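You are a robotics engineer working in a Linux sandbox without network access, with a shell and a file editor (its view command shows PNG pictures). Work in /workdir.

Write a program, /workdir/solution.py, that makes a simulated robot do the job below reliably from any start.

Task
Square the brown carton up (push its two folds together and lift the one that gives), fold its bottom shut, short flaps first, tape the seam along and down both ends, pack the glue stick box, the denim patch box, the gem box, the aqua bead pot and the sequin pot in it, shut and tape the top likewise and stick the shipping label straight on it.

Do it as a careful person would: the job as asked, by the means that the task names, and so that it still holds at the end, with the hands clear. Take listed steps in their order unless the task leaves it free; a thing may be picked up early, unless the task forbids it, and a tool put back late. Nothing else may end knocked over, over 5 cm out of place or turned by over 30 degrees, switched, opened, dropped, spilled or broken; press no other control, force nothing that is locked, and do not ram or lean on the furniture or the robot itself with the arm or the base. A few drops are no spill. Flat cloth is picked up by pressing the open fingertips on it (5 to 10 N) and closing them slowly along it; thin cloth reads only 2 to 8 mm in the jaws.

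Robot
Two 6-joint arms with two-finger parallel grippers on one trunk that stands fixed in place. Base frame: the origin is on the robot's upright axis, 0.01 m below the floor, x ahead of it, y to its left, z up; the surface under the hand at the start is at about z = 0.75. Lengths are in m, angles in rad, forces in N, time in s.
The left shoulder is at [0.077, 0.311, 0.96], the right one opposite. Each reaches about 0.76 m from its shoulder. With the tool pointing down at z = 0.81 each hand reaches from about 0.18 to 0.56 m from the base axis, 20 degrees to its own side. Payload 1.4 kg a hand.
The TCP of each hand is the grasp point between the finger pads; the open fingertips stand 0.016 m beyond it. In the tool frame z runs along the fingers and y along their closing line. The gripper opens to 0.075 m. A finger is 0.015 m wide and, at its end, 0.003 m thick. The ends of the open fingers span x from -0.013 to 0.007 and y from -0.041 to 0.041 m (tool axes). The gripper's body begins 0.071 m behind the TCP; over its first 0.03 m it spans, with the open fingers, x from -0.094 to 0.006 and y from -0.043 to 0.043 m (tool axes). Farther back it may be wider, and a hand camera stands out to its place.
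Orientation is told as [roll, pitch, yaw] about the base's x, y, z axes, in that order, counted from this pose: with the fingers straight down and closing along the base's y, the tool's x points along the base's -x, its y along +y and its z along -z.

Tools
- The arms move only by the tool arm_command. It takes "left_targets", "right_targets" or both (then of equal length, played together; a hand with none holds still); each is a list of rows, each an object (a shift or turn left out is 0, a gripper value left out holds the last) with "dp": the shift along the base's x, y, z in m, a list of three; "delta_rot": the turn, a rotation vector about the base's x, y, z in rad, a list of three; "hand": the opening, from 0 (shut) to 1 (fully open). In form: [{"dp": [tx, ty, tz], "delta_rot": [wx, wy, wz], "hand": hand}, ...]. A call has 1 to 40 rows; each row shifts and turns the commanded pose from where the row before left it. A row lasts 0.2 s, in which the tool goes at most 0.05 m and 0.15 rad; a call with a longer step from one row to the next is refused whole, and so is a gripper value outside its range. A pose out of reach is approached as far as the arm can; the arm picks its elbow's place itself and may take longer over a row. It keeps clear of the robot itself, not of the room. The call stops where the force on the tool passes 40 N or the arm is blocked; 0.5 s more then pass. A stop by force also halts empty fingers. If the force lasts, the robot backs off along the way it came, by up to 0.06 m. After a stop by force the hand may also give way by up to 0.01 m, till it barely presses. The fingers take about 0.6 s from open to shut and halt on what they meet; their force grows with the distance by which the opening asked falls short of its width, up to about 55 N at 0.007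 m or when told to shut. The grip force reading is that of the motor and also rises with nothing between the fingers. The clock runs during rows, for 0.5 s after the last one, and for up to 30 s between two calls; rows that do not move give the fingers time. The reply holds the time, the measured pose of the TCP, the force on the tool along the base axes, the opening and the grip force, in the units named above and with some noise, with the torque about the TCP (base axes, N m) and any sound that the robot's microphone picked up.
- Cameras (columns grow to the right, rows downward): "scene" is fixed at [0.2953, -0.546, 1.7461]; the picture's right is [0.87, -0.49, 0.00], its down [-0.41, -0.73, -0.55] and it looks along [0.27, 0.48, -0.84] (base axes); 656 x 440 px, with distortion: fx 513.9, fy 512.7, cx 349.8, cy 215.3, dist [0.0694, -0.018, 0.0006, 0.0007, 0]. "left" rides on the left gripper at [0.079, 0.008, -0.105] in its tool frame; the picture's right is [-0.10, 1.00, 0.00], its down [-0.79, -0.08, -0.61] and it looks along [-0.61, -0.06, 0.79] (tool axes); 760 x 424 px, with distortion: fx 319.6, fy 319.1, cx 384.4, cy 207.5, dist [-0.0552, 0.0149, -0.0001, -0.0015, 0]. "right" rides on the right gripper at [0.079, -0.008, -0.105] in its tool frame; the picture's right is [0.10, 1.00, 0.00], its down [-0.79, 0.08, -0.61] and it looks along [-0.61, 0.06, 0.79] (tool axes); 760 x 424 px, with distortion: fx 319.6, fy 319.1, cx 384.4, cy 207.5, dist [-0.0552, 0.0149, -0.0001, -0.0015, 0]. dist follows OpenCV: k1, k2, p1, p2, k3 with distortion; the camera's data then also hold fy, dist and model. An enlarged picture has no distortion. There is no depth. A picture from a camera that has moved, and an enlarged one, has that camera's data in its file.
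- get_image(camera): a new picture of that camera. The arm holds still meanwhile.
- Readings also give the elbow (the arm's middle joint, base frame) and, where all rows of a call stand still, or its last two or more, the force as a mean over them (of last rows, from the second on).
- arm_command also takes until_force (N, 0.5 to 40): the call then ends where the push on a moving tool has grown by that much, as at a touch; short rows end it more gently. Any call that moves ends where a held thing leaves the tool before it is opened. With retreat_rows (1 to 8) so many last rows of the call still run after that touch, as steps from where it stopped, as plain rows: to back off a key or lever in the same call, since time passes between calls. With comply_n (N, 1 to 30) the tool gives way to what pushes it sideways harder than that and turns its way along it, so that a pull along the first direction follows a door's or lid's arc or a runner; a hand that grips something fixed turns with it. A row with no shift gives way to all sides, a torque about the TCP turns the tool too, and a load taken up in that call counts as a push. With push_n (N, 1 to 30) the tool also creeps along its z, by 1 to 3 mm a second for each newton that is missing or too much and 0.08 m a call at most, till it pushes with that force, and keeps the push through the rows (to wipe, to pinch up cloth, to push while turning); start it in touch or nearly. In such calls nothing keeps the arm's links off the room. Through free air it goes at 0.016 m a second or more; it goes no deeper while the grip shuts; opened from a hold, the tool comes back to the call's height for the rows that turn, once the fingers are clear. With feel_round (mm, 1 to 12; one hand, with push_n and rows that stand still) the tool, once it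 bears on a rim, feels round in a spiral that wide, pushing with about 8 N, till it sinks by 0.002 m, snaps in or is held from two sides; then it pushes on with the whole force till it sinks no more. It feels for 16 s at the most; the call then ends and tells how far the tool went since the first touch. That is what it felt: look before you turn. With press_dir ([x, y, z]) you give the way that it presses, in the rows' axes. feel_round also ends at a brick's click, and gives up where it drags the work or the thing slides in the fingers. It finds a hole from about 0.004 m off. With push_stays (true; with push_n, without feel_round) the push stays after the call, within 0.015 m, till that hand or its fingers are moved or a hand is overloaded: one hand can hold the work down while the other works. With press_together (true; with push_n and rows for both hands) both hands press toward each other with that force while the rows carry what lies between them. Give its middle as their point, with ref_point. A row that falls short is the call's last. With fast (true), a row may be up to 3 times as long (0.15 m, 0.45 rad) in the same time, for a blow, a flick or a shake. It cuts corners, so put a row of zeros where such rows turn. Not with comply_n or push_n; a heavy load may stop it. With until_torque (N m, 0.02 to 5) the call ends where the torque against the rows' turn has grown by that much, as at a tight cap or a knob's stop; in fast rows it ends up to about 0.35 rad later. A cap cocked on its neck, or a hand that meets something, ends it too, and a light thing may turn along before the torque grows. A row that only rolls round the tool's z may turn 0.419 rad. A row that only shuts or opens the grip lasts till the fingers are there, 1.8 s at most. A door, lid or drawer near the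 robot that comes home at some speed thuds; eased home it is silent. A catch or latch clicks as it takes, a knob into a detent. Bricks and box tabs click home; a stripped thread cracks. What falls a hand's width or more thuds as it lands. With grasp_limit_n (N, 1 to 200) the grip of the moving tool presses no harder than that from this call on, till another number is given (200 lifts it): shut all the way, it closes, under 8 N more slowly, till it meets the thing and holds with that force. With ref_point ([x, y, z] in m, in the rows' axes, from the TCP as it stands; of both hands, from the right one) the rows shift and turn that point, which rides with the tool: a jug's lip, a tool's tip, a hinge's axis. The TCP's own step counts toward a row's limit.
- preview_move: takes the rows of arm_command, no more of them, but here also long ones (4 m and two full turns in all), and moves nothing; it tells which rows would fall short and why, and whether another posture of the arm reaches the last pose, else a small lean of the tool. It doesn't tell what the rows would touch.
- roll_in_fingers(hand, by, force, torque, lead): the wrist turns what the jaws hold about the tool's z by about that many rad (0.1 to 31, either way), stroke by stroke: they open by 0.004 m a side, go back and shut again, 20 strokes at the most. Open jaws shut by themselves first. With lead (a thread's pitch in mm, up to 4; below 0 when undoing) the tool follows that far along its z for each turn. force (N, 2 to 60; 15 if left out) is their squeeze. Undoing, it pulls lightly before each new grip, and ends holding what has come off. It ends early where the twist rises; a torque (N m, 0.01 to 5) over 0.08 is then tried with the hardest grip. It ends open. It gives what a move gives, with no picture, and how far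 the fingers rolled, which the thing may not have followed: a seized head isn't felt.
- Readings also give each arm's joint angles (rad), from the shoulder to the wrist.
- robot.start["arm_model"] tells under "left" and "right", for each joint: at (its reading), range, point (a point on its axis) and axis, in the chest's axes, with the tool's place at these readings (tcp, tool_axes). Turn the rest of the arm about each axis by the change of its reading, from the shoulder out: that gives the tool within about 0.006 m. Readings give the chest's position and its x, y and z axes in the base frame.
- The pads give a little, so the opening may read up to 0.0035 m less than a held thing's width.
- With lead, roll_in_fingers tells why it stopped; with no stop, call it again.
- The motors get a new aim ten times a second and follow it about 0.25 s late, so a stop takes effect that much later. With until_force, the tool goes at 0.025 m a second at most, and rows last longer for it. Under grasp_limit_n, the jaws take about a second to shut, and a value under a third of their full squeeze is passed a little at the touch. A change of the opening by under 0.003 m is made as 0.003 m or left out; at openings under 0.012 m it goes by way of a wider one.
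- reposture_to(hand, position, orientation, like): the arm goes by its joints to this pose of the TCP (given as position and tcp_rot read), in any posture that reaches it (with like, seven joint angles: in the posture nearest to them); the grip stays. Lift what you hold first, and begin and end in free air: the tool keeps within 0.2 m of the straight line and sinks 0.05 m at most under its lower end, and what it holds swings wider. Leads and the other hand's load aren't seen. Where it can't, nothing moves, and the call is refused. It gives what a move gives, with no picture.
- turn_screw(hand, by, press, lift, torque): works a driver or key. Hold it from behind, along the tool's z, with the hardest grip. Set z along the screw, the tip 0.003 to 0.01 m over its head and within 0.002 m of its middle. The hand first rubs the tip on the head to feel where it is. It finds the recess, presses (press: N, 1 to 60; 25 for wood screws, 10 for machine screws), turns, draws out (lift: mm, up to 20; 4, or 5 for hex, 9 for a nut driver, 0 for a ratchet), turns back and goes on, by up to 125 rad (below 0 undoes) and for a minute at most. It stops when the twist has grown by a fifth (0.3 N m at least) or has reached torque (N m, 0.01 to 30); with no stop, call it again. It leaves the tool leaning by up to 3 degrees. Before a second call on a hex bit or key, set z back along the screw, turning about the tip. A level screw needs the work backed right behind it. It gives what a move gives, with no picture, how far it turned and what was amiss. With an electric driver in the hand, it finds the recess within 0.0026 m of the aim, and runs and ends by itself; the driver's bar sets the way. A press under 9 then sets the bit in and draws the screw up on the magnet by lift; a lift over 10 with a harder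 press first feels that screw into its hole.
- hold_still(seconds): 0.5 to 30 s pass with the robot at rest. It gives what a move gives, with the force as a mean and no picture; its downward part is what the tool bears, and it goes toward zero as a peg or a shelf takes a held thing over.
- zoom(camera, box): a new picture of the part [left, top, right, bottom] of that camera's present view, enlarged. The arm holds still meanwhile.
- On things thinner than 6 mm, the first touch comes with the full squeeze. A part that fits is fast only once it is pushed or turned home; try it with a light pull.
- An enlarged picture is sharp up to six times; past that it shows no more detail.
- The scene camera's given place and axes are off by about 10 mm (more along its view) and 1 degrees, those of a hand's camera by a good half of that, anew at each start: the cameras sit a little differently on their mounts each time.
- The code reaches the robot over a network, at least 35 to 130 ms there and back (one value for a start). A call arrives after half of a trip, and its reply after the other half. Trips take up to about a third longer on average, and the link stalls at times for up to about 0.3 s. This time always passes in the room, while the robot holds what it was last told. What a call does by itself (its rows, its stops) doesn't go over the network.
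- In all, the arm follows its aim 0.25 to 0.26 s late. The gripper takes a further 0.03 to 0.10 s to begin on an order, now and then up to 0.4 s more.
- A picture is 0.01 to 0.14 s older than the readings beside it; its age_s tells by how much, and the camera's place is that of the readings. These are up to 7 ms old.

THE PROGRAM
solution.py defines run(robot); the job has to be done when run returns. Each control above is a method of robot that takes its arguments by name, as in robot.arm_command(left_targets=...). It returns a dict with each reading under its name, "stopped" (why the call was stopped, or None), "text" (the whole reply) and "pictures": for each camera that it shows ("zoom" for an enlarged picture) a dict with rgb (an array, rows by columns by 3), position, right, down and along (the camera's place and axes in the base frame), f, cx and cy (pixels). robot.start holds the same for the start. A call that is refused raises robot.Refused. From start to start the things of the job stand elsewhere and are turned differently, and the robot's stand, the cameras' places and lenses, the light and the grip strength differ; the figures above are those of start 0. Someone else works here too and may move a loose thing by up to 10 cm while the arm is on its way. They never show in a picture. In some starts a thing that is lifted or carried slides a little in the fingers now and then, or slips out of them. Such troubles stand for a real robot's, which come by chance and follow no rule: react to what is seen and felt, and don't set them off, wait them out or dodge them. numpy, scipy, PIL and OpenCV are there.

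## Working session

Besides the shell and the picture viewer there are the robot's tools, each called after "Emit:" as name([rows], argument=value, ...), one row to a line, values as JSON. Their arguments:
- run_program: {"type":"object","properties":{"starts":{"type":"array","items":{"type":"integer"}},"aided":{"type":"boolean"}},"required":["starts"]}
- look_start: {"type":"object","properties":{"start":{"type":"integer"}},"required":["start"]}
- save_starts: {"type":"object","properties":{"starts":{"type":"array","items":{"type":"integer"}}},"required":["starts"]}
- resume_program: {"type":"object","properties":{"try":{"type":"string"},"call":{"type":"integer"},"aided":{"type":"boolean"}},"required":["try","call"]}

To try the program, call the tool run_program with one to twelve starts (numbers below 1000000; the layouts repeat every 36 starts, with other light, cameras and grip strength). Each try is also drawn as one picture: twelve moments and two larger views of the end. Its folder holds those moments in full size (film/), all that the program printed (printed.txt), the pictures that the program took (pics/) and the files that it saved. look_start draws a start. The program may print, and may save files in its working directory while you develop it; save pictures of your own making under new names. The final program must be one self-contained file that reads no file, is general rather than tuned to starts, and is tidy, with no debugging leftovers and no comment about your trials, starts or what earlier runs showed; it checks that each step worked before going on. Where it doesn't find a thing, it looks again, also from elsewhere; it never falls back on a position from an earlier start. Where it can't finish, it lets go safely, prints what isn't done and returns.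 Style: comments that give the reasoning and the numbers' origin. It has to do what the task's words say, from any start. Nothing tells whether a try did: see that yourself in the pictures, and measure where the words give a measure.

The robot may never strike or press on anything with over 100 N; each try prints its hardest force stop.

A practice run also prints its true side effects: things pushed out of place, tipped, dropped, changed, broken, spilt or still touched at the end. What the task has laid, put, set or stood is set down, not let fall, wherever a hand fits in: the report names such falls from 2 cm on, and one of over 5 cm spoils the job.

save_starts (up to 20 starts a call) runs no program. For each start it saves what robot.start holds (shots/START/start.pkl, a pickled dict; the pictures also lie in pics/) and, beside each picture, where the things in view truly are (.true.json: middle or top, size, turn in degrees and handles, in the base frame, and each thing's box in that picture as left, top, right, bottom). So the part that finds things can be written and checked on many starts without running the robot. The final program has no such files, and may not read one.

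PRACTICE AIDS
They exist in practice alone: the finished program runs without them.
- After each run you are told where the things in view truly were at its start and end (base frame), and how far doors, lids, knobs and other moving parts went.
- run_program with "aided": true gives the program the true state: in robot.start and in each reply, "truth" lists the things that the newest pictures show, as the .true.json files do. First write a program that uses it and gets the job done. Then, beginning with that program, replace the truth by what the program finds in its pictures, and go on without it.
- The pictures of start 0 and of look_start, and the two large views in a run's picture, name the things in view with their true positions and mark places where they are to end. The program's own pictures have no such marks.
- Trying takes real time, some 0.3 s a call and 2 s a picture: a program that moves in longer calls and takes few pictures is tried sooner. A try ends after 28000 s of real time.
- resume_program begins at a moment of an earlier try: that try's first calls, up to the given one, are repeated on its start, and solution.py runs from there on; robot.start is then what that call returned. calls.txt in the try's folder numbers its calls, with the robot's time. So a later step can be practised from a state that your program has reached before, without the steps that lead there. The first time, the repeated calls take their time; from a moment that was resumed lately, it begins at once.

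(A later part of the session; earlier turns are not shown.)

```bash
cd /workdir && cat dev/k3_plan.py dev/k4_things.py
```

```text
# ----------------------------------------------------------------------------
# Keeping clear: the arms as balls, everything else as boxes
# ----------------------------------------------------------------------------
TIP = vec(0.001, 0, 0.016)  # middle of the shut fingertips, tool axes
# x, y, z and radius in mm, measured in pictures of one hand taken by the other.
FINGER_BALLS = np.array([[1, 1, 12, 4], [0, 2, 0, 6], [-11, 1, -2, 5], [-1, 3, -16, 7], [-24, 2, -16, 6],
                         [-4, 7, -33, 11], [-22, 5, -32, 9], [-41, 4, -34, 9], [-62, 6, -46, 9],
                         [-8, 12, -56, 16], [-44, 12, -56, 16], [-80, 12, -57, 16]]) / 1000
HAND_BALLS = np.array([[-18, 26, -76, 18], [-18, -26, -76, 18], [-70, 26, -76, 18], [-70, -26, -76, 18],
                       [-44, 0, -100, 32], [-44, 0, -132, 32], [-44, 0, -166, 36],
                       [83, 0, -123, 29], [45, 0, -120, 12], [12, 0, -115, 12]]) / 1000
LINK_BALLS = [np.array([[0, 0, 140, 50], [0, 0, 205, 50], [0, 0, 264, 62]]) / 1000,
              np.array([[-45, 0, 60, 42], [-32, 0, 115, 40], [-19, 0, 170, 40], [-9, 0, 212, 42]]) / 1000,
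              np.array([[0, 0, 0, 48], [-35, 0, 38, 32], [-62, 0, 74, 44]]) / 1000]
AT_TIP = 6  # so many of the first balls make up the fingertips


class Boxes:
    """Oriented boxes: a stack of poses with their half sizes."""

    def __init__(self, pose=Pose(np.zeros((0, 3))), half=np.zeros((0, 3))):
        self.pose = Pose(np.reshape(pose.p, (-1, 3)), np.reshape(pose.R, (-1, 3, 3)))
        self.half = np.reshape(half, (-1, 3))

    @classmethod
    def spanning(cls, *ranges):
        """From (x0, x1, y0, y1, z0, z1) for each box."""
        ranges = np.reshape(ranges, (-1, 3, 2))
        return cls(Pose(ranges.mean(-1)), np.ptp(ranges, axis=-1) / 2)

    def __add__(self, other):
        pose = Pose(np.vstack([self.pose.p, other.pose.p]), np.vstack([self.pose.R, other.pose.R]))
        return Boxes(pose, np.vstack([self.half, other.half]))

    def __getitem__(self, index):
        return Boxes(self.pose[index], self.half[index])

    def at(self, pose):
        return Boxes(pose @ self.pose, self.half)

    def distance(self, points):
        nearest = np.full(np.shape(points)[:-1], 1.0)
        for centre, turn, half in zip(self.pose.p, self.pose.R, self.half):
            out = np.abs((points - centre) @ turn) - half
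            nearest = np.minimum(nearest, length(np.maximum(out, 0)) + np.minimum(out.max(-1), 0))
        return nearest

    def balls(self, size=0.02):
        """Balls that fill the boxes, for things that a hand carries."""
        found = []
        for pose, half in zip(self.pose, self.half):
            radius = np.clip(half.min(), 0.005, size)
            inner = np.maximum(half - radius, 0)
            points = vec(*grid(*[np.linspace(-h, h, int(np.ceil(h / size - 0.2)) + 1) for h in inner]))
            found.append(np.c_[pose @ (points - points.mean(0)), np.full(len(points), radius)])
        return np.vstack(found)


NO_BALLS = np.zeros((0, 4))
ROBOT_BODY = Boxes.spanning((-0.2, 0.13, -0.4, 0.4, 0.87, 0.9), (-0.1, 0.09, -0.09, 0.09, 0.3, 0.9))


def arm_balls(side, q, opening, load=NO_BALLS):
    """Centres (..., n, 3) and radii of the balls of an arm: fingertips first, then hand, links and load."""
    frames = link_frames(side, q[..., None, :])
    fingers = np.repeat(FINGER_BALLS + (0, opening / 2, 0, 0), 2, 0)
    fingers[1::2, 1] *= -1
    parts = list(zip([frames[3]] + frames[2::-1] + [frames[3]],
                     [np.vstack([fingers, HAND_BALLS])] + LINK_BALLS[::-1] + [load]))
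    return (np.concatenate([frame @ balls[:, :3] for frame, balls in parts], -2),
            np.concatenate([balls[:, 3] for _, balls in parts]))


class Space:
    """What one arm has to keep clear of.

    `avoid` is never to be touched. `work` may be touched by the fingertips and the load, and come the
    closer to the hand the nearer it is to the tips. `arm` holds the balls of the other arm.
    """

    def __init__(self, side, avoid, work=Boxes(), arm=NO_BALLS, opening=0.0, load=NO_BALLS):
        self.side, self.avoid, self.work, self.arm = side, avoid, work, arm
        self.opening, self.load = opening, load

    def spare(self, q):
        """By how much (m) each posture is clearer than it needs to be."""
        centres, radii = arm_balls(self.side, q, self.opening, self.load)
        spare = ((self.avoid + ROBOT_BODY).distance(centres) - radii).min(-1) - 0.012
        own = slice(AT_TIP, len(radii) - len(self.load))
        from_tip = length(centres[..., own, :] - centres[..., :2, :].mean(-2, keepdims=True)) - self.opening / 2
        need = np.clip(0.15 * (from_tip - 0.06), -0.005, 0.012)
        spare = np.minimum(spare, (self.work.distance(centres[..., own, :]) - radii[own] - need).min(-1))
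        if len(self.arm):
            squared = dot(centres, centres)[..., None] + dot(self.arm[:, :3], self.arm[:, :3]) - 2 * centres @ self.arm[:, :3].T
            between = np.sqrt(np.abs(squared)) - radii[:, None] - self.arm[:, 3]
            spare = np.minimum(spare, between.min((-1, -2)) - 0.016)
        return spare

    def trouble(self, poses, cutoff=np.inf):
        """0 for poses that are well within reach and clear, about 1 where they only just are, more beyond."""
        q, room = arm_posture(self.side, poses)
        trouble = (np.maximum(0.25 - room, 0) / 0.16) ** 3
        worth = trouble < cutoff
        trouble[worth] += (np.maximum(0.008 - self.spare(q[worth]), 0) / 0.012) ** 3
        return trouble

    def best(self, strokes, cost=0.0):
        """Index and score of the best among strokes, a (candidates, steps) stack of TCP poses."""
        room = margin(self.side, strokes).min(-1)
        bound = cost + (np.maximum(0.25 - room, 0) / 0.16) ** 3
        cost, order, best = np.broadcast_to(cost, bound.shape), np.argsort(bound), (0, np.inf)
        for first in range(0, len(order), 100):
            batch = order[first:first + 100]
            if bound[batch[0]] >= best[1]:
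                break
            scores = cost[batch] + self.trouble(strokes[batch]).max(-1)
            if scores.min() < best[1]:
                best = batch[scores.argmin()], scores.min()
        return best

    def route(self, start, goal, upright=False):
        """A clear way between two poses as a list of poses. `upright` keeps the load from tilting on the way."""
        rng = np.random.default_rng(0)
        ends = np.clip(arm_posture(self.side, stacked([start, goal]))[0], JOINT_LOW, JOINT_HIGH)
        at_ends = np.minimum(self.spare(ends) - 0.002, 0.006)
        shares = np.linspace(0, 1, 9)[1:, None]
        vias = np.array([ends[0] * (1 - s) + ends[1] * s for s in (1 / 3, 2 / 3)])
        raised = stacked([start, goal])[None].shifted(vec(0, 0, [0.03, 0.06, 0.1, 0.15, 0.2])[:, None])
        tries = np.concatenate([vias[None], arm_posture(self.side, raised)[0]])
        for attempt in range(16):
            tries = np.clip(tries, np.minimum(JOINT_LOW + (0.1, 0.1, 0.5, 0.1, 0.1, 0.1), ends.min(0)),
                            np.maximum(JOINT_HIGH - 0.1, ends.max(0)))
            knots = np.concatenate([np.broadcast_to(ends[:1], (len(tries), 1, 6)), tries,
                                    np.broadcast_to(ends[1:], (len(tries), 1, 6))], 1)
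            q = (knots[:, :-1, None] * (1 - shares) + knots[:, 1:, None] * shares).reshape(len(tries), -1, 6)
            poses = tool_pose(self.side, q)
            need = np.minimum(np.minimum(at_ends[0] + 0.15 * length(poses.p - start.p),
                                         at_ends[1] + 0.15 * length(poses.p - goal.p)), 0.012)
            short = np.maximum(need - self.spare(q), 0)
            # The rows give poses, not joints, so the way must not need a second posture for any of them.
            short += 0.05 * (np.abs(arm_posture(self.side, poses)[0] - q).max(-1) > 0.01)
            if upright:
                up = apply(poses.R, start.R[2])[..., 2]
                short += 0.1 * np.maximum(np.arccos(np.clip(up, -1, 1)) - 0.5, 0)
            score = 300 * (short.max(1) + short.mean(1)) + length(np.diff(knots, axis=1) * (2, 2, 1.5, 1, 1, 0.4)).sum(1)
            pick = score.argmin()
            if short[pick].max() < 0.002 and attempt != 1:
                break
            spread = rng.choice([0.05, 0.15, 0.4], (60, 1, 1))
            noise = rng.normal(size=(60, 2, 6)) * 0.7 + rng.normal(size=(60, 1, 6)) * 0.7
            tries = np.concatenate([tries[pick:pick + 1], tries[pick] + spread * noise])
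        if short[pick].max() > 0.014:
            raise Failed(f"the {self.side} hand has no clear way to {np.round(goal.p, 3)}")
        return list(poses[pick][:-1]) + [goal]


def tilt(R):
    return np.arccos(np.clip(-R[..., 2, 2], -1, 1))


def overhang(R, toward, up=EZ):
    """By what angle the shut fingers lean out over their tip in a direction. One of their edges slopes by 42 degrees."""
    edges = apply(R[..., None, :, :], [[0, 0.13, -1], [0, -0.13, -1], [-0.9, 0.13, -1], [-0.9, -0.13, -1]])
    return np.arctan2(dot(edges, toward), dot(edges, up)).max(-1)


# The ways to hold the hand among which a step chooses.
ATTITUDES = down(*grid(np.arange(-165, 181, 15) * DEG, np.arange(-40, 101, 10) * DEG, np.arange(-70, 71, 10) * DEG))


# ----------------------------------------------------------------------------
# The things of the job (sizes in m, as measured in the pictures)
# ----------------------------------------------------------------------------
CARD = 0.0037  # thickness of the board
LONG, SHORT = 0.24, 0.17  # inner lengths of the walls
FLAP = 0.085
HINGE = vec(0.0505, 0.0468, 0.0505, 0.0468)  # from the walls' middle; the short flaps fold in under the long
FRONT_WALL, RIGHT_WALL, BACK_WALL, LEFT_WALL = range(4)
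BOTTOM, TOP = 0, 1


class Carton:
    """Four walls that shear as a parallelogram, with a flap at each end of each.

    The frame sits in the middle of the front wall's inner face, which is the wall that the flat carton
    lies on: x points to the top end, y to the left wall and z into the carton. `corner` is the angle
    between front and left wall. `flaps[end][wall]` is 0 in line with the wall and pi/2 when shut.
    """

    def __init__(self, pose, corner=2 * DEG, flaps=np.zeros((2, 4))):
        self.pose, self.corner, self.flaps = pose, corner, np.array(flaps, float)

    def changed(self, pose=None, corner=None, flaps=()):
        other = Carton(self.pose if pose is None else pose, self.corner if corner is None else corner, self.flaps)
        for which, angle in dict(flaps).items():
            other.flaps[which] = angle
        return other

    def walls(self):
        """Frames like the carton's own, in the middle of each wall's inner face."""
        side = SHORT * vec(0, -np.cos(self.corner), np.sin(self.corner))
        middles = [ZERO, (side - LONG * EY) / 2, side, (side + LONG * EY) / 2]
        return self.pose @ Pose(middles, rot(-EX, vec(0, self.corner, np.pi, np.pi + self.corner)))

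    def flap_frames(self):
        """Frames [end][wall] in the middle of each crease: x along the flap, z out of its inner face."""
        end = vec(-1, 1)[:, None]
        turn = rot(EZ, vec(np.pi, 0)[:, None]) @ rot(-EY, self.flaps)
        return self.walls() @ Pose(vec(end * HINGE, 0, -CARD / 2), turn)

    def boxes(self):
        """The four walls, the four bottom flaps and the four top flaps."""
        widths = vec(LONG, SHORT, LONG, SHORT) / 2
        walls = Boxes(self.walls() @ Pose(-CARD / 2 * EZ), vec(HINGE, widths, CARD / 2))
        flaps = Boxes(self.flap_frames() @ Pose(FLAP / 2 * EX), np.tile(vec(FLAP / 2, widths - 0.003, CARD / 2), (2, 1)))
        return walls + flaps

    @property
    def middle(self):
        """The carton's axes, at its centre."""
        return Pose(self.walls().p.mean(0), self.pose.R)


# The tape gun's frame lies on the table under the roll's hub, x along the handle toward the roller.
GUN_SHAPE = Boxes.spanning((-0.189, -0.05, -0.04, -0.014, 0.008, 0.05), (-0.054, 0.054, -0.04, 0.04, 0, 0.058),
                           (-0.04, 0.04, -0.054, 0.054, 0, 0.058), (0.04, 0.119, -0.07, -0.01, 0, 0.058))
FEEDER_SHAPE = Boxes.spanning((-0.06, 0.06, -0.059, 0.059, 0, 0.076), (-0.085, -0.06, -0.04, 0.04, 0.072, 0.076))
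BOARD_SHAPE = Boxes.spanning((-0.15, 0.15, -0.095, 0.095, 0, 0.008))
```

```bash
cd /workdir && cat dev/devlib.py dev/B dev/L
```

```text
# ---- dev harness ----
import pickle, time, json, traceback
np.set_printoptions(precision=3, suppress=True, linewidth=220)
CACHED = True
_LOG = open('log.txt', 'w')
def log(*a):
    print(*a, file=_LOG); _LOG.flush()
_SKIP = ('left_', 'right_', 'chest', 't:', 'left joints allow', 'right joints allow', 'taken', 'stops so far')
class Spy:
    def __init__(self, robot, n0=0):
        self._r = robot; self.start = robot.start; self.Refused = robot.Refused; self.n = n0
        self._c = None; self.wall = 2; self.truth = {}; self.arms = None; self.hist = []; self.seen = set(); self.state_fn = None; self.states = {}
        self._note(robot.start)
    def _note(self, r):
        self.seen = set()
        for t in r.get('truth') or []:
            self.truth[t['name']] = t; self.seen.add(t['name'])
    def carton(self):
        T = self.truth
        s = ''
        if 'brown carton' in self.seen:
            c = T['brown carton']; s = f"C{c['centre']} y{c['yaw']:.0f} t{c['tilt']}"
        elif 'brown carton inside' in self.seen:
            c = T['brown carton inside']; s = f"I{c['top']} y{c['yaw']:.0f}"
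        wall = None
        for k in sorted(self.seen):
            if 'now' in T[k]:
                if k.endswith('wall'): wall = 180 - T[k]['now'] if 'back' in k else T[k]['now']
                elif abs(T[k]['now']) > 2.9: s += ' ' + ''.join(w[0] for w in k.split()[2:4]) + f"={T[k]['now']:.0f}"
        if wall is not None: s += f' W={wall:.1f}'; self.wall = wall
        return s
    def __getattr__(self, name):
        f = getattr(self._r, name)
        def g(**k):
            if self.state_fn: self.states[self.n] = self.state_fn()
            r = f(**k); self.n += 1; self._note(r)
            rec = {a: b for a, b in r.items() if a != 'pictures'}; rec['n'] = self.n; rec['call'] = name
            if self.arms:
                rec['aim'] = {s: (p.p, p.R) for s, p in self.arms.aim.items()}; rec['sent'] = {s: (p.p, p.R) for s, p in self.arms.sent.items()}
                rec['push'] = dict(self.arms.push); rec['wanted'] = dict(self.arms.wanted); rec['going'] = dict(self.arms.going); rec['trim'] = dict(self.arms.trim); rec['offset'] = dict(self.arms.offset); rec['width'] = dict(self.arms.width); rec['point'] = dict(self.arms.point); rec['burden'] = dict(self.arms.burden)
            self.hist.append(rec)
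            s = f"#{self.n} {name[:4]}"
            if name in ('get_image', 'zoom'):
                c = self.carton()
                if c == self._c or not c: return r
                s += ' ' + k['camera'] + ' ' + c; self._c = c
            if 'left_position' in r:
                s += f" t={r['t']}"
                for side in SIDES:
                    if side + '_targets' in k or k.get('hand') == side or name == 'hold_still':
                        P = read_pose(r, side)
                        if self.arms:
                            keep = self.arms.reply; self.arms.reply = r; P = self.arms.pose(side); self.arms.reply = keep
                        s += f" | {side[0].upper()}{P.p}"
                        if self.arms:
                            A = self.arms.aim[side]
                            s += f" e{np.round((P.p - A.p) * 1000).astype(int)} r{np.round(rotvec(P.R @ A.R.T) / DEG).astype(int)}"
                        s += f" F{np.round(r.get(side + '_mean force', r[side + '_ft_force'])).astype(int)} w{r[side + '_gripper_width'] * 1000:.1f}"
                c = self.carton()
                if c != getattr(self, '_c', None): s += ' ' + c
                self._c = c
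            ex = [l for l in r['text'].split('\n') if not l.startswith(_SKIP) and 'times; it has' not in l]
            if ex: s += '  !! ' + ' / '.join(ex)
            log(s)
            return r
        return g
    def save(self):
        if self.state_fn: self.states[self.n] = self.state_fn()
        pickle.dump(self.hist, open('hist.pkl', 'wb')); pickle.dump(self.states, open('states.pkl', 'wb'))

def true_flat(robot):
    """frame: x toward top flaps, y to left; origin at left fold, on the table"""
    c = robot.truth['brown carton inside']
    return planar(*c['top'][:2], robot.table, (c['yaw'] + 90) * DEG) @ Pose((0.0448, 0.12, 0))
WALLN = ('front', 'right', 'back', 'left')
def true_carton(robot, guess=None):
    T = robot.truth
    if guess is None: guess = Carton(true_flat(robot) @ Pose((0, -0.12, CARD)))
    def make(x): return Carton(Pose(guess.pose.p + x[:3], rot(x[3:6]) @ guess.pose.R), guess.corner + x[6], flaps)
    flaps = guess.flaps.copy()
    for e, en in enumerate(('bottom', 'top')):
        for w, wn in enumerate(WALLN):
            if f'brown carton {wn} {en} flap' in robot.seen: flaps[e, w] = T[f'brown carton {wn} {en} flap']['now'] * DEG
    names = ['brown carton'] + [f'brown carton {w} wall' for w in WALLN[1:]] + [f'brown carton {w} {e} flap' for e in ('bottom', 'top') for w in WALLN]
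    def f(x):
        c = make(x); p = c.boxes().pose.p
        r = [p[i] - T[n]['centre'] for i, n in enumerate(names) if n in robot.seen]
        if 'brown carton inside' in robot.seen: r.append(c.pose @ (-0.0448, 0, 0.085) - T['brown carton inside']['top'])
        return np.r_[np.ravel(r), x * 0.002]
    o = least_squares(f, np.zeros(7))
    if np.abs(o.fun).max() > 0.003: log('true_carton residual', np.abs(o.fun).max())
    return make(o.x)
def true_room(robot, skip=()):
    T = robot.truth; z = robot.table; B = Boxes()
    for n, t in T.items():
        if n in skip: continue
        if n.endswith((' box', ' pot')): B += Boxes(planar(*t['centre'], t['yaw'] * DEG), np.array(t['size']) / 2)
        if n == 'shipping label': B += FEEDER_SHAPE.at(planar(*t['centre'][:2], z, (t['yaw'] + 90) * DEG) @ Pose((0.027, 0, 0)))
        if n == 'order board': B += BOARD_SHAPE.at(planar(*t['centre'][:2], z, (t['yaw'] + 90) * DEG))
        if n == 'red tape gun': B += GUN_SHAPE.at(true_gun(robot))
    x = T['shipping label']['centre'][0]
    return B + Boxes.spanning((x + 0.04, x + 0.3, -0.2, 0.3, z, z + 0.27))
def true_gun(robot):
    t = robot.truth['red tape gun']
    return planar(*t['handles'][0][:2], robot.table, t['yaw'] * DEG) @ Pose((0.1235, 0.027, 0))
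def dev_space(robot, A, side, work=Boxes(), avoid=Boxes(), other=None, opening=None, load=NO_BALLS, skip=()):
    o = OTHER[side]; P = A.aim[o][None] if other is None else other
    c, r = arm_balls(o, arm_posture(o, P)[0], A.width[o])
    arm = np.c_[c.reshape(-1, 3), np.tile(r, len(c))]
    table = Boxes.spanning((0.15, 1.2, -1, 1, robot.table - 0.1, robot.table))
    return Space(side, true_room(robot, skip) + avoid, work + table, arm, A.width[side] if opening is None else opening, load)
OFFSETS = {28: {'left': [1.51, 0.02, 0.05, -2.63, 1.3, -3.61], 'right': [-0.57, 0.18, 0.1, -0.55, 1.24, 2.26]}, 35: {'left': [-0.66, 0.1, 0.13, 3.26, 0.83, 0.87], 'right': [-0.1, -0.04, 0.42, 0.59, -3.59, -0.52]}}
def peek(robot, at, size=0.3):
    """zoom the scene camera on a place"""
    c = SCENE0 or robot.start['pictures']['scene']
    d = np.asarray(at) - c['position']; z = d @ c['along']
    u, v = c['cx'] + c['f'] * (d @ c['right']) / z, c['cy'] + c['f'] * (d @ c['down']) / z
    h = c['f'] * size / z
    return robot.zoom(camera='scene', box=[int(max(0, u - h)), int(max(0, v - h * .67)), int(min(656, u + h)), int(min(440, v + h * .67))])

def run(robot):
    t0 = time.time()
    spy = Spy(robot, RESUME_N)
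    arms = Arms(spy) if 'left_position' in spy.start else None
    if RESUME:
        h = pickle.loads(RESUME)
        spy.start = {**h['reply'], **spy.start}
        spy.truth = {**h['truth'], **spy.truth}
        arms = Arms(spy)
        arms.aim = {s: Pose(*a) for s, a in h['aim'].items()}
        arms.sent = {s: Pose(*a) for s, a in h['sent'].items()}; arms.going = h['going']; arms.push = h['push']; arms.wanted = h['wanted']; arms.trim = h['trim']; arms.offset = h['offset']; arms.width = h['width']; arms.point = h.get('point', arms.point); arms.burden = h.get('burden', arms.burden)
        if h['reply'].get('stopped'): [arms.resync(s) for s in SIDES]
        spy.saved = h.get('state')
    spy.arms = arms
    spy.truth = {**KNOWN, **spy.truth}
    if 'shipping label' in KNOWN: spy.table = TABLE
    if START in OFFSETS and not RESUME and CACHED:
        arms.offset = {s: np.array(OFFSETS[START][s]) * DEG for s in SIDES}; [arms.resync(s) for s in SIDES]
    try:
        experiment(spy, arms)
    except Exception:
        log(traceback.format_exc()); print([l.strip()[:150] for l in traceback.format_exc().split('\n') if l.strip() and '^^' not in l and 'File' not in l][2:][-4:])
    spy.save()
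    log('real time', round(time.time() - t0))

def describe(R):
    return f"z{np.round(R[:,2],2)} cam{np.round(R[:,0],2)}"
def poke(S, points, cost=0.0, att=ATTITUDES, name=''):
    strokes = Pose(np.asarray(points), att[:, None]) @ Pose(-TIP)
    i, sc = S.best(strokes, cost); q, m = arm_posture(S.side, strokes[i])
    log('>', name, S.side, 'score', round(sc, 2), 'margin', m.min().round(2), 'spare', S.spare(q).min().round(3), describe(att[i]))
    return strokes[i]

CAM = {LEFT: (vec(0.079, 0.008, -0.105), axes(vec(-0.61, -0.06, 0.79), vec(-0.1, 1, 0))), RIGHT: (vec(0.079, -0.008, -0.105), axes(vec(-0.61, 0.06, 0.79), vec(0.1, 1, 0)))}
def hand_peek(robot, A, side, at, size=0.08):
    d = (A.pose(side) @ Pose(*CAM[side])).inv() @ at
    u, v, h = 380 + 320 * d[0] / d[2], 212 + 320 * d[1] / d[2], 320 * size / abs(d[2])
    u, v = np.clip(u, 20, 740), np.clip(v, 20, 404)
    return robot.zoom(camera=side, box=[int(max(0, u - h)), int(max(0, v - h * .56)), int(min(760, u + h)), int(min(424, v + h * .56))])
#!/bin/bash
# B exp start   |  B exp start runnumber call
cd /workdir; python3 dev/build.py $1 $2 $3 $4 && python3 dev/dry.py $2
#!/bin/bash
# show logs of newest run(s) + montage of the last (or S=start)
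cd /workdir; n=$(ls runs | tail -1 | cut -c1-3); for d in $(ls -d runs/${n}_start${S:-*}); do echo $d; cut -c1-${W:-330} $d/log.txt | grep -E "${G:-.}" | tail -${N:-60} | sed -E "s/ arm_ t=[0-9.]+//; s/ +/ /g; s/\[ /[/g"; done; python3 dev/mont.py $(basename $d) "${1:-}" ${2:-3} ${3:-520}
```

```bash
cd /workdir && cat dev/e3.py dev/g.py dev/e6.py
```

```text
def square(robot,A,top=110):
    L,R=SIDES
    def sp(side,**k): return dev_space(robot,A,side,**k)
    C=true_flat(robot); K=true_carton(robot)
    def F(*f): return C.R@vec(*f)
    ang=vec(2,6,15,30,50,70,90,top)*DEG
    pts=np.vstack([(0,-0.425,0.04),(0,-0.425,0.0),vec(0,-0.24-0.17*np.cos(ang)-0.005*np.sin(ang),0.17*np.sin(ang)-0.006-0.008*np.sin(ang))])
    r=poke(sp(R,work=K.boxes(),opening=0),C@pts,((overhang(ATTITUDES,F(0,1,0))-0.15)/0.05)**2+tilt(ATTITUDES)**2+3*dot(ATTITUDES[...,1],F(1,0,0))**2,name='r')
    l=poke(sp(L,work=K.changed(corner=85*DEG).boxes(),opening=0),C@np.array([(0,0.015,0.0),(0,0.004,0.0)]),(np.maximum(overhang(ATTITUDES,F(0,-1,0))+0.15,0)/0.05)**2+tilt(ATTITUDES)**2+3*dot(ATTITUDES[...,1],F(1,0,0))**2,name='l')
    A.move({R:sp(R,work=K.boxes()).route(A.aim[R],r[0]),L:sp(L,work=K.boxes()).route(A.aim[L],l[0].shifted(0.04*EZ))},{R:0,L:0})
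    A.move({L:l[0],R:r[1]},speed=0.08)
    A.move({L:l[1],R:r[2]},speed=0.03,push={L:F(0,-3,-4),R:F(0,3,-1)})
    A.stay(rows=6,push={L:F(0,-19,-6),R:F(0,19,0)})
    for P,f,t in zip(r[3:],(17,12,7,4,3,2,2),(0,0,0,0.1,0.2,0.35,0.5)):
        A.move({R:P,L:l[1].turned(F(-t,0,0),l[1]@TIP)},speed=0.06,push={L:F(0,-f,-2-f/5),R:F(0,f,0)})
    return C,l,r
def experiment(robot, A):
    L,R=SIDES
    C,l,r=square(robot,A)
    A.move({R:r[-1].shifted(C.R@(0,-0.12,0))},speed=0.08,push={L:ZERO,R:ZERO})
    robot.hold_still(seconds=2);robot.hold_still(seconds=20)
    peek(robot,C@(0,-0.2,0.05),0.35)
ROLLER=vec(0.106,-0.057,0.029)
GRIP=Pose((-0.08,-0.027,0.024),down(np.pi,-20*DEG)); HELD=GRIP.inv(); GUNCOM=vec(-0.01,-0.012,0.025)
def gunlog(robot,A,held=HELD):
    t=robot.truth['red tape gun']; G=A.pose(RIGHT)@held
    if 'red tape gun' in robot.seen: log('   gun handle err',np.round(1000*(G.inv()@t['handles'][0]-(-0.1235,-0.027,0.029))),'centre err',np.round(1000*(G.inv()@t['centre']-(-0.03,-0.009,0.029))),'tilt',t['tilt'],[n for n in robot.seen if 'tape' in n and 'gun' not in n])
def take_gun(robot,A,G,grip,avoid):
    R=RIGHT; g=G@grip
    A.move({R:dev_space(robot,A,R,avoid=avoid,opening=0.05).route(A.aim[R],g@Pose(-0.06*EZ))},{R:0.05})
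    A.move({R:g},speed=0.06); A.settle(R)
    A.stay({R:0},rows=1); A.burden[R]=(3.7,grip.inv()@GUNCOM)
    A.move({R:g.shifted(0.04*EZ)},speed=0.06); gunlog(robot,A,grip.inv())
def put_gun(robot,A,G,grip):
    R=RIGHT; g=G@grip
    A.move({R:g},speed=0.05); A.burden[R]=(0,ZERO); A.stay(push={R:ZERO},rows=2)
    A.stay({R:0.05},rows=1); A.move({R:g@Pose(-0.06*EZ)},speed=0.1)
def park_gun(robot,A,K,at=(0.39,-0.45)):
    R=RIGHT; G=true_gun(robot); grip=Pose((-0.09,-0.027,0.024),down(0,25*DEG))
    take_gun(robot,A,G,grip,K.boxes())
    P=planar(*at,robot.table,-110*DEG)@Pose((0.085,0.027,0))
    A.move({R:(P@grip).shifted(0.04*EZ)},speed=0.1)
    put_gun(robot,A,P,grip)
    return P
def experiment(robot, A):
    L,R=SIDES
    C=true_flat(robot); K=true_carton(robot)
    def at(u,z,phi,t=0): return C@Pose((0.075,-u,0.013+0.0125+z),rot(EY,t*DEG)@rot(EX,phi*DEG)@axes(-EX,-EZ))@Pose(-ROLLER)@GRIP
    def look():
        p=A.pose(R)@HELD@ROLLER; peek(robot,p+(0,-0.01,0),0.07); log('   roller',C.inv()@p)
    u=0.39
    for phi,t,f in ((0,5,4),(-30,1,4),(-30,1,12),(-55,1,8)):
        A.move({R:at(u,0.02,phi,t)},speed=0.08,push={R:ZERO})
        A.move({R:at(u,0.005,phi,t)},speed=0.03,push={R:-f*EZ}); gunlog(robot,A)
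        if phi>-40 and f==4: hand_peek(robot,A,L,C@(0.075,-u,0.02),0.08)
        u-=0.03
        A.move({R:at(u,0.005,phi,t)},speed=0.03)
        look()
```

```bash
cd /workdir && cat dev/build.py dev/dry.py dev/mont.py dev/util.py dev/sfm.py
```

```text
import sys,glob,pickle,json,os
exp=sys.argv[1]
src=''.join(open(f).read() for f in sorted(glob.glob('/workdir/dev/k[0-9]*.py')))
res=None;n=0;sc=None
START=int(sys.argv[2]); KNOWN={}
for f in glob.glob(f'/workdir/shots/{START%36}/pics/*.true.json'):
    d=json.load(open(f))
    for t in (d if isinstance(d,list) else d.get('things',d)): KNOWN[t['name']]=t
for f in glob.glob(f'/workdir/runs/019_start{START}/hist.pkl'):
    for h in pickle.load(open(f,'rb')):
        for t in h.get('truth') or []: KNOWN[t['name']]=t
TABLE=KNOWN['glue stick box']['foot_top_z'][0]-0.008
if len(sys.argv)>3:
    d=glob.glob(f'/workdir/runs/{int(sys.argv[3]):03d}_start{START}*')[0]; n=int(sys.argv[4])
    H=[h for h in pickle.load(open(d+'/hist.pkl','rb')) if h['n']<=n]
    truth={}
    for h in H:
        for t in h.get('truth') or []: truth[t['name']]=t
    rep=[h for h in H if 'left_position' in h][-1]
    st=pickle.load(open(d+'/states.pkl','rb')).get(n)
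    res=pickle.dumps({**{k:H[-1][k] for k in ('aim','sent','going','trim','push','wanted','offset','width','point','burden') if k in H[-1]},'reply':rep,'truth':truth,'state':st})
    s=int(os.path.basename(d).split('start')[1].split('_')[0])
    f=d+'/pics/000_scene.json'
    sc=json.load(open(f if os.path.exists(f) else f'/workdir/shots/{s}/pics/000_scene.json'))
    print('resume',os.path.basename(d),n)
src+=f"\nRESUME={res!r}\nRESUME_N={n}\nSCENE0={sc!r}\nSTART={START}\nKNOWN={KNOWN!r}\nTABLE={TABLE}\n"+open('/workdir/dev/devlib.py').read()+'\n'+''.join(open('/workdir/dev/'+e).read() for e in exp.split(','))
open('/workdir/solution.py','w').write(src)
compile(src,'solution.py','exec')
# offline dry run of solution.py with an ideal robot (reach check only)
import sys,os,pickle,json,glob,tempfile
import numpy as np
from scipy.spatial.transform import Rotation
start=int(sys.argv[1])%36
src=open('/workdir/solution.py').read()
os.chdir(tempfile.mkdtemp())
G={'DRY':True}
exec(compile(src,'solution.py','exec'),G)
st=pickle.load(open(f'/workdir/shots/{start}/start.pkl','rb'))
truth={}
for f in glob.glob(f'/workdir/shots/{start}/pics/*.true.json'):
    d=json.load(open(f))
    for t in (d if isinstance(d,list) else d.get('things',d)): truth[t['name']]=t
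class Fake:
    class Refused(Exception): pass
    def __init__(s):
        s.start=dict(st); s.start['truth']=list(truth.values()); s.r=dict(s.start); s.r['text']=''; s.r['stopped']=None
        s.P={k:G['read_pose'](st,k) for k in G['SIDES']}; s.worst=(9,)
        if G.get('RESUME'):
            h=pickle.loads(G['RESUME']); s.P={k:G['Pose'](*v) for k,v in h['sent'].items()}
            s.start={'pictures':st['pictures'],**h['reply'],'truth':list(h['truth'].values())}; s.r={**s.start,'text':'','stopped':None}
        s.n=0
    def arm_command(s,**k):
        s.n+=1
        for side in G['SIDES']:
            for row in k.get(side+'_targets',[]):
                P=s.P[side]; s.P[side]=G['Pose'](P.p+row['dp'],G['rot'](row['delta_rot'])@P.R)
                if 'hand' in row: s.r[side+'_gripper_width']=row['hand']*.075
                m=G['margin'](side,s.P[side])
                if m<s.worst[0]: s.worst=(round(m,3),s.n,side,np.round(s.P[side].p,3))
            s.r[side+'_position']=list(s.P[side].p); s.r[side+'_tcp_rot']=list(Rotation.from_matrix(s.P[side].R@G['TOOL_DOWN']).as_euler('xyz'))
        return dict(s.r)
    def preview_move(s,**k): return {"text":""}
    def hold_still(s,**k): s.n+=1; return dict(s.r)
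    def get_image(s,camera): s.n+=1; return {'text':'','pictures':st['pictures']}
    def zoom(s,camera,box): s.n+=1; return {'text':'','pictures':{'zoom':st['pictures'][camera]}}
F=Fake(); G['run'](F); print(''.join(l for l in open('log.txt') if l.startswith('>')),end=''); print('dry calls',F.n,'worst margin',F.worst)
import sys,glob
from PIL import Image,ImageDraw
# usage: mont.py run [pattern|n,n,..] [cols] [width]
d=sorted(glob.glob(f'/workdir/runs/{sys.argv[1]}*'))[-1]
pat=sys.argv[2] if len(sys.argv)>2 else ''
cols=int(sys.argv[3]) if len(sys.argv)>3 else 3
w=int(sys.argv[4]) if len(sys.argv)>4 else 520
fs=sorted(glob.glob(d+'/pics/*.png'),key=lambda f:(int(f.split('/')[-1].split('_')[0]),f))
num=lambda f:int(f.split('/')[-1].split('_')[0])
if pat and pat[0].isdigit():
    if '-' in pat:
        a,b=map(int,pat.split('-')); fs=[f for f in fs if a<=num(f)<=b]
    else: fs=[f for f in fs if num(f) in list(map(int,pat.split(',')))]
else: fs=[f for f in fs if pat in f.split('/')[-1] and num(f)>0]
if not fs: Image.new("RGB",(8,8)).save("/workdir/dev/m.png"); sys.exit()
h=int(w*(0.67 if any(Image.open(f).width==656 for f in fs) else 0.56))
W=Image.new('RGB',(w*cols,h*((len(fs)+cols-1)//cols)))
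for i,f in enumerate(fs):
    im=Image.open(f).convert('RGB'); im=im.resize((w,int(im.height*w/im.width)),Image.LANCZOS)
    ImageDraw.Draw(im).text((3,3),f.split('/')[-1][:-4],fill=(255,0,0))
    W.paste(im,(w*(i%cols),h*(i//cols)))
W.save('/workdir/dev/m.png')
import sys,glob,json,pickle,os
sys.path.insert(0,'/workdir/dev')
for _f in sorted(glob.glob('/workdir/dev/k[0-9]*.py')): exec(compile(open(_f).read(),_f,'exec'))
from PIL import Image
np.set_printoptions(precision=3,suppress=True,linewidth=200)
def loadpic(f):
    c=json.load(open(f[:-4]+'.json')); c={k:(np.array(v) if isinstance(v,list) else v) for k,v in c.items()}
    c['rgb']=np.array(Image.open(f).convert('RGB')); return c
def rundir(n,s=None):
    return sorted(glob.glob(f'/workdir/runs/{int(n):03d}_start'+('*' if s is None else str(s))))[0]
def hist(n,s=None): return pickle.load(open(rundir(n,s)+'/hist.pkl','rb'))
def save(im,f='/workdir/dev/m.png'): Image.fromarray(im).save(f)
exec(open('/workdir/dev/util.py').read())
import scipy.sparse as sp, scipy.sparse.linalg as spl
from scipy.sparse.csgraph import connected_components
def campose(c):
    R=np.column_stack([c['right'],c['down'],c['along']]); u,_,v=np.linalg.svd(R); return Pose(c['position'],u@v)
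def norm(c,px):
    K=np.array([[c['f'],0,c['cx']],[0,c.get('fy',c['f']),c['cy']],[0,0,1]])
    return cv2.undistortPoints(np.asarray(px,float).reshape(-1,1,2),K,np.array(c.get('dist',np.zeros(5)),float)).reshape(-1,2)
def load(n,s):
    d=rundir(n,s); H=hist(n,s); V=[]
    fs=[f for f in sorted(glob.glob(d+'/pics/*.png')) if not os.path.basename(f).startswith('000')]
    shots=[]; last=None
    for h in H:
        if 'left_position' in h: last=h
        if h['call'] in('get_image','zoom'): shots.append(last)
    assert len(shots)==len(fs),(len(shots),len(fs))
    for f,h in zip(fs,shots):
        side=f.split('_')[-1][:-4]
        if side not in SIDES: continue
        c=loadpic(f); c['side']=side; c['h']=h; c['P']=campose(c); c['T']=read_pose(h,side); c['q']=arm_posture(side,c['T'])[0]; c['file']=f
        V.append(c)
    return V
def tracks(V):
    sift=cv2.SIFT_create(1500,contrastThreshold=0.02)
    for side in SIDES:
        W=[c for c in V if c['side']==side]
        if not W: continue
        m=np.percentile(np.array([c['rgb'].max(2) for c in W]),70,axis=0)<95
        m=cv2.dilate(m.astype(np.uint8),np.ones((21,21)))==0
        for c in W:
            k,d=sift.detectAndCompute(cv2.cvtColor(c['rgb'],cv2.COLOR_RGB2GRAY),m.astype(np.uint8))
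            c['px']=np.array([p.pt for p in k]).reshape(-1,2); c['d']=np.sqrt(d/d.sum(1,keepdims=True)) if len(k) else None
            c['n']=norm(c,c['px']) if len(k) else np.zeros((0,2))
    off=np.r_[0,np.cumsum([len(c['px']) for c in V])]; E=[]
    for i,a in enumerate(V):
        for j,b in enumerate(V[:i]):
            if len(a['px'])<10 or len(b['px'])<10: continue
            S=a['d']@b['d'].T; o=np.argsort(-S,1)[:,:2]; r=np.arange(len(S))
            d1,d2=np.sqrt(np.maximum(2-2*S[r,o[:,0]],0)),np.sqrt(np.maximum(2-2*S[r,o[:,1]],0))
            ok=(d1<0.8*d2)&(S.argmax(0)[o[:,0]]==r); ia,ib=r[ok],o[ok,0]
            ra=np.c_[a['n'][ia],np.ones(len(ia))]@a['P'].R.T; rb=np.c_[b['n'][ib],np.ones(len(ia))]@b['P'].R.T
            nn=np.cross(ra,rb); gap=np.abs(nn@(a['P'].p-b['P'].p))/np.linalg.norm(nn,axis=1)
            ia,ib=ia[gap<0.06],ib[gap<0.06]
            if len(ia)<14: continue
            _,m=cv2.findEssentialMat(a['n'][ia],b['n'][ib],np.eye(3),cv2.RANSAC,0.999,1/320)
            if m is None or m.sum()<12: continue
            m=m.ravel()>0; E.append(np.c_[off[i]+ia[m],off[j]+ib[m]])
    E=np.vstack(E); N=off[-1]
    _,lab=connected_components(sp.coo_matrix((np.ones(len(E)),E.T),(N,N)),directed=False)
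    cam=np.repeat(np.arange(len(V)),np.diff(off)); xy=np.vstack([c['n'] for c in V])
    cnt=np.bincount(lab); uq=np.bincount(np.unique(lab*1000+cam)//1000,minlength=len(cnt))
    k=((cnt>=3)&(uq==cnt))[lab]
    return cam[k],np.unique(lab[k],return_inverse=True)[1],xy[k]
def skew(v):
    S=np.zeros(v.shape[:-1]+(3,3)); S[...,0,1],S[...,0,2],S[...,1,2]=-v[...,2],v[...,1],-v[...,0]; return S-np.swapaxes(S,-1,-2)
def ba(V,cam,pt,xy):
    P=[c['P'] for c in V]; n=len(V); m=pt.max()+1
    R=np.array([p.R for p in P]); C=np.array([p.p for p in P])
    r=np.einsum('nij,nj->ni',R[cam],np.c_[xy,np.ones(len(xy))]); r/=np.linalg.norm(r,axis=1)[:,None]
    M=np.eye(3)-r[:,:,None]*r[:,None]*0.995; A=np.zeros((m,3,3)); b=np.zeros((m,3))
    np.add.at(A,pt,M); np.add.at(b,pt,np.einsum('nij,nj->ni',M,C[cam]+.5*r)); X=np.linalg.solve(A,b[...,None])[...,0]
    for it,sc in enumerate([20,20,10,10,5,5,3,2,2,1,1,1,.7,.7,.7,.7]):
        d=X[pt]-C[cam]; l=np.einsum('nji,nj->ni',R[cam],d); z=np.maximum(l[:,2],.05)
        e=(l[:,:2]/z[:,None]-xy)*320; w=1/(1+(e**2).sum(1)/sc**2)*(l[:,2]>.05)
        Jp=np.zeros((len(z),2,3)); Jp[:,0,0]=Jp[:,1,1]=320/z; Jp[:,:,2]=-320*l[:,:2]/z[:,None]**2
        JX=Jp@np.swapaxes(R[cam],1,2); J=np.concatenate([-JX,JX@skew(d),JX],2)*np.sqrt(w)[:,None,None]
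        cols=np.c_[6*cam[:,None]+np.arange(6),6*n+3*pt[:,None]+np.arange(3)]
        Js=sp.csr_matrix((J.ravel(),(np.repeat(np.arange(2*len(z)),9),np.repeat(cols,2,0).ravel())),(2*len(z),6*n+3*m))
        pw=np.r_[np.tile([1/.03**2]*3+[1/.2**2]*3,n),np.full(3*m,30.)]
        pe=np.r_[np.array([np.r_[C[i]-P[i].p,rotvec(R[i]@P[i].R.T)] for i in range(n)]).ravel(),np.zeros(3*m)]
        Hh=(Js.T@Js+sp.diags(pw)).tocsc(); dx=-spl.spsolve(Hh,Js.T@(e*np.sqrt(w)[:,None]).ravel()+pw*pe)
        for i in range(n): C[i]+=dx[6*i:6*i+3]; R[i]=rot(dx[6*i+3:6*i+6])@R[i]
        X+=dx[6*n:].reshape(-1,3)
    ok=np.linalg.norm(e,axis=1)<1.5
    print('obs',len(e),'inl',ok.mean().round(2),'rms',np.sqrt((e[ok]**2).mean()).round(2))
    for i,c in enumerate(V): c['Q']=Pose(C[i],R[i]); c['cnt']=int((ok&(cam==i)).sum())
    return X,ok
if __name__=='__main__':
    n,s=sys.argv[1:3]; V=load(n,s); cam,pt,xy=tracks(V); X,ok=ba(V,cam,pt,xy)
    for side in SIDES:
        for c in V:
            if c['side']==side and c['cnt']>60:
                Tt=c['Q']@c['P'].inv()@c['T']
                print(side[0],'%4d'%c['cnt'],'q',np.round(c['q'],1),'cam',np.round((c['Q'].p-c['P'].p)*1000),'tcp',np.round((Tt.p-c['T'].p)*1000),'rot(base)',np.round(rotvec(c['Q'].R@c['P'].R.T)/DEG,1),'rot(tool)',np.round(rotvec(c['T'].R.T@Tt.R)/DEG,1))
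    pickle.dump(([{k:(c[k].p,c[k].R) if isinstance(c[k],Pose) else c[k] for k in('side','P','Q','T','q','cnt','file')} for c in V],cam[ok],pt[ok],xy[ok],X),open(f'/tmp/sfm{n}_{s}.pkl','wb'))
```

View /workdir/start0/pics/000_scene.png

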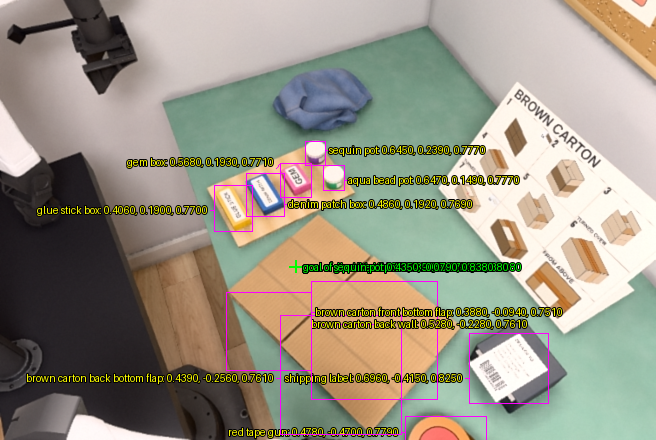

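```bash
cd /workdir && ls runs runs/029_start28 runs/026_start28 pics shots/28 shots/28/pics && cat shots/28/pics/*scene*.true.json | head -c 5000
```

```text
pics:

runs:
002_start1
004_start6
005_start0
006_start0
007_start10
007_start35
008_start28
009_start27
010_start0
011_start24
012_start23
013_start24
014_start24
015_start24
016_start24
017_start27
018_start24
019_start28
019_start35
020_start28
021_start28
022_start28
023_start28
024_start28
025_start28
026_start28
027_start28
028_start28
029_start28

runs/026_start28:
calls.txt
film
film.png
hist.pkl
log.txt
pics
printed.txt
solution.py
states.pkl

runs/029_start28:
calls.txt
film
film.png
hist.pkl
log.txt
pics
printed.txt
solution.py
states.pkl

shots/28:
pics
start.pkl

shots/28/pics:
000_left.json
000_left.png
000_left.true.json
000_right.json
000_right.png
000_right.true.json
000_scene.json
000_scene.png
000_scene.true.json
{"time_s": 0.0, "things": [{"name": "brown carton", "centre": [0.493, 0.022, 0.75], "size": [0.24, 0.101, 0.004], "yaw": -91.0, "tilt": 0, "foot_top_z": [0.748, 0.751]}, {"name": "glue stick box", "centre": [0.617, 0.331, 0.768], "size": [0.11, 0.042, 0.024], "yaw": -80.0, "tilt": 0, "foot_top_z": [0.756, 0.78], "box": [245, 147, 293, 182]}, {"name": "brown carton inside", "top": [0.449, 0.023, 0.836], "size": [0.228, 0.158], "yaw": -91.0}, {"name": "denim patch box", "centre": [0.538, 0.317, 0.767], "size": [0.1, 0.052, 0.022], "yaw": -80.0, "tilt": 0, "foot_top_z": [0.756, 0.778], "box": [233, 160, 264, 197]}, {"name": "gem box", "centre": [0.458, 0.303, 0.769], "size": [0.07, 0.046, 0.026], "yaw": -80.0, "tilt": 0, "foot_top_z": [0.756, 0.782]}, {"name": "aqua bead pot", "centre": [0.373, 0.334, 0.775], "size": [0.048, 0.048, 0.038], "yaw": -80.0, "tilt": 0, "foot_top_z": [0.756, 0.794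]}, {"name": "sequin pot", "centre": [0.389, 0.245, 0.775], "size": [0.048, 0.048, 0.038], "yaw": -80.0, "tilt": 0, "foot_top_z": [0.756, 0.794]}, {"name": "shipping label", "centre": [0.673, -0.267, 0.823], "size": [0.076, 0.114, 0.0], "yaw": -87.0, "tilt": 0, "foot_top_z": [0.822, 0.824], "box": [455, 265, 544, 328]}, {"name": "brown carton back bottom flap", "centre": [0.396, -0.145, 0.76], "handles": [[0.36, -0.184, 0.76]], "moves": "turns", "axis": [-0.02, -1.0, 0.0], "pivot": [0.439, -0.146, 0.76], "now": 0.0, "shut_open": [90.0, 0.0], "box": [239, 295, 373, 430]}, {"name": "brown carton front bottom flap", "centre": [0.4, 0.024, 0.75], "handles": [[0.366, 0.064, 0.75]], "moves": "turns", "axis": [0.02, 1.0, 0.0], "pivot": [0.443, 0.023, 0.75], "now": 0.0, "shut_open": [90.0, 0.0], "box": [200, 265, 285, 349]}, {"name": "brown carton right bottom flap", "centre": [0.399, -0.181, 0.753], "handles": [[0.365, -0.153, 0.752]], "moves": "turns", "axis": [0.02, 1.0, -0.03], "pivot": [0.442, -0.182, 0.753], "now": -0.0, "shut_open": [90.0, 0.0], "box": [323, 397, 374, 429]}, {"name": "brown carton left bottom flap", "centre": [0.404, 0.059, 0.757], "handles": [[0.369, 0.033, 0.758]], "moves": "turns", "axis": [-0.02, -1.0, 0.03], "pivot": [0.447, 0.058, 0.757], "now": 0.0, "shut_open": [90.0, 0.0], "box": [202, 242, 287, 315]}, {"name": "brown carton back wall", "centre": [0.49, -0.147, 0.76], "moves": "turns", "axis": [-1.0, 0.02, 0.0], "pivot": [0.487, -0.267, 0.758], "now": 178.0, "shut_open": [90.0, 0.0], "box": [285, 270, 431, 399]}, {"name": "brown carton right wall", "centre": [0.489, -0.183, 0.753], "moves": "turns", "axis": [-1.0, 0.02, 0.0], "pivot": [0.491, -0.098, 0.751], "now": 2.0, "shut_open": [90.0, 0.0], "box": [375, 366, 428, 399]}, {"name": "brown carton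 left wall", "centre": [0.494, 0.057, 0.757], "moves": "turns", "axis": [-1.0, 0.02, 0.0], "pivot": [0.492, -0.028, 0.758], "now": 2.0, "shut_open": [90.0, 0.0], "box": [241, 224, 335, 293]}, {"name": "brown carton back top flap", "centre": [0.583, -0.15, 0.76], "handles": [[0.618, -0.15, 0.76]], "moves": "turns", "axis": [0.02, 1.0, 0.0], "pivot": [0.54, -0.149, 0.76], "now": 0.0, "shut_open": [90.0, 0.0], "box": [338, 253, 471, 363]}]}
```

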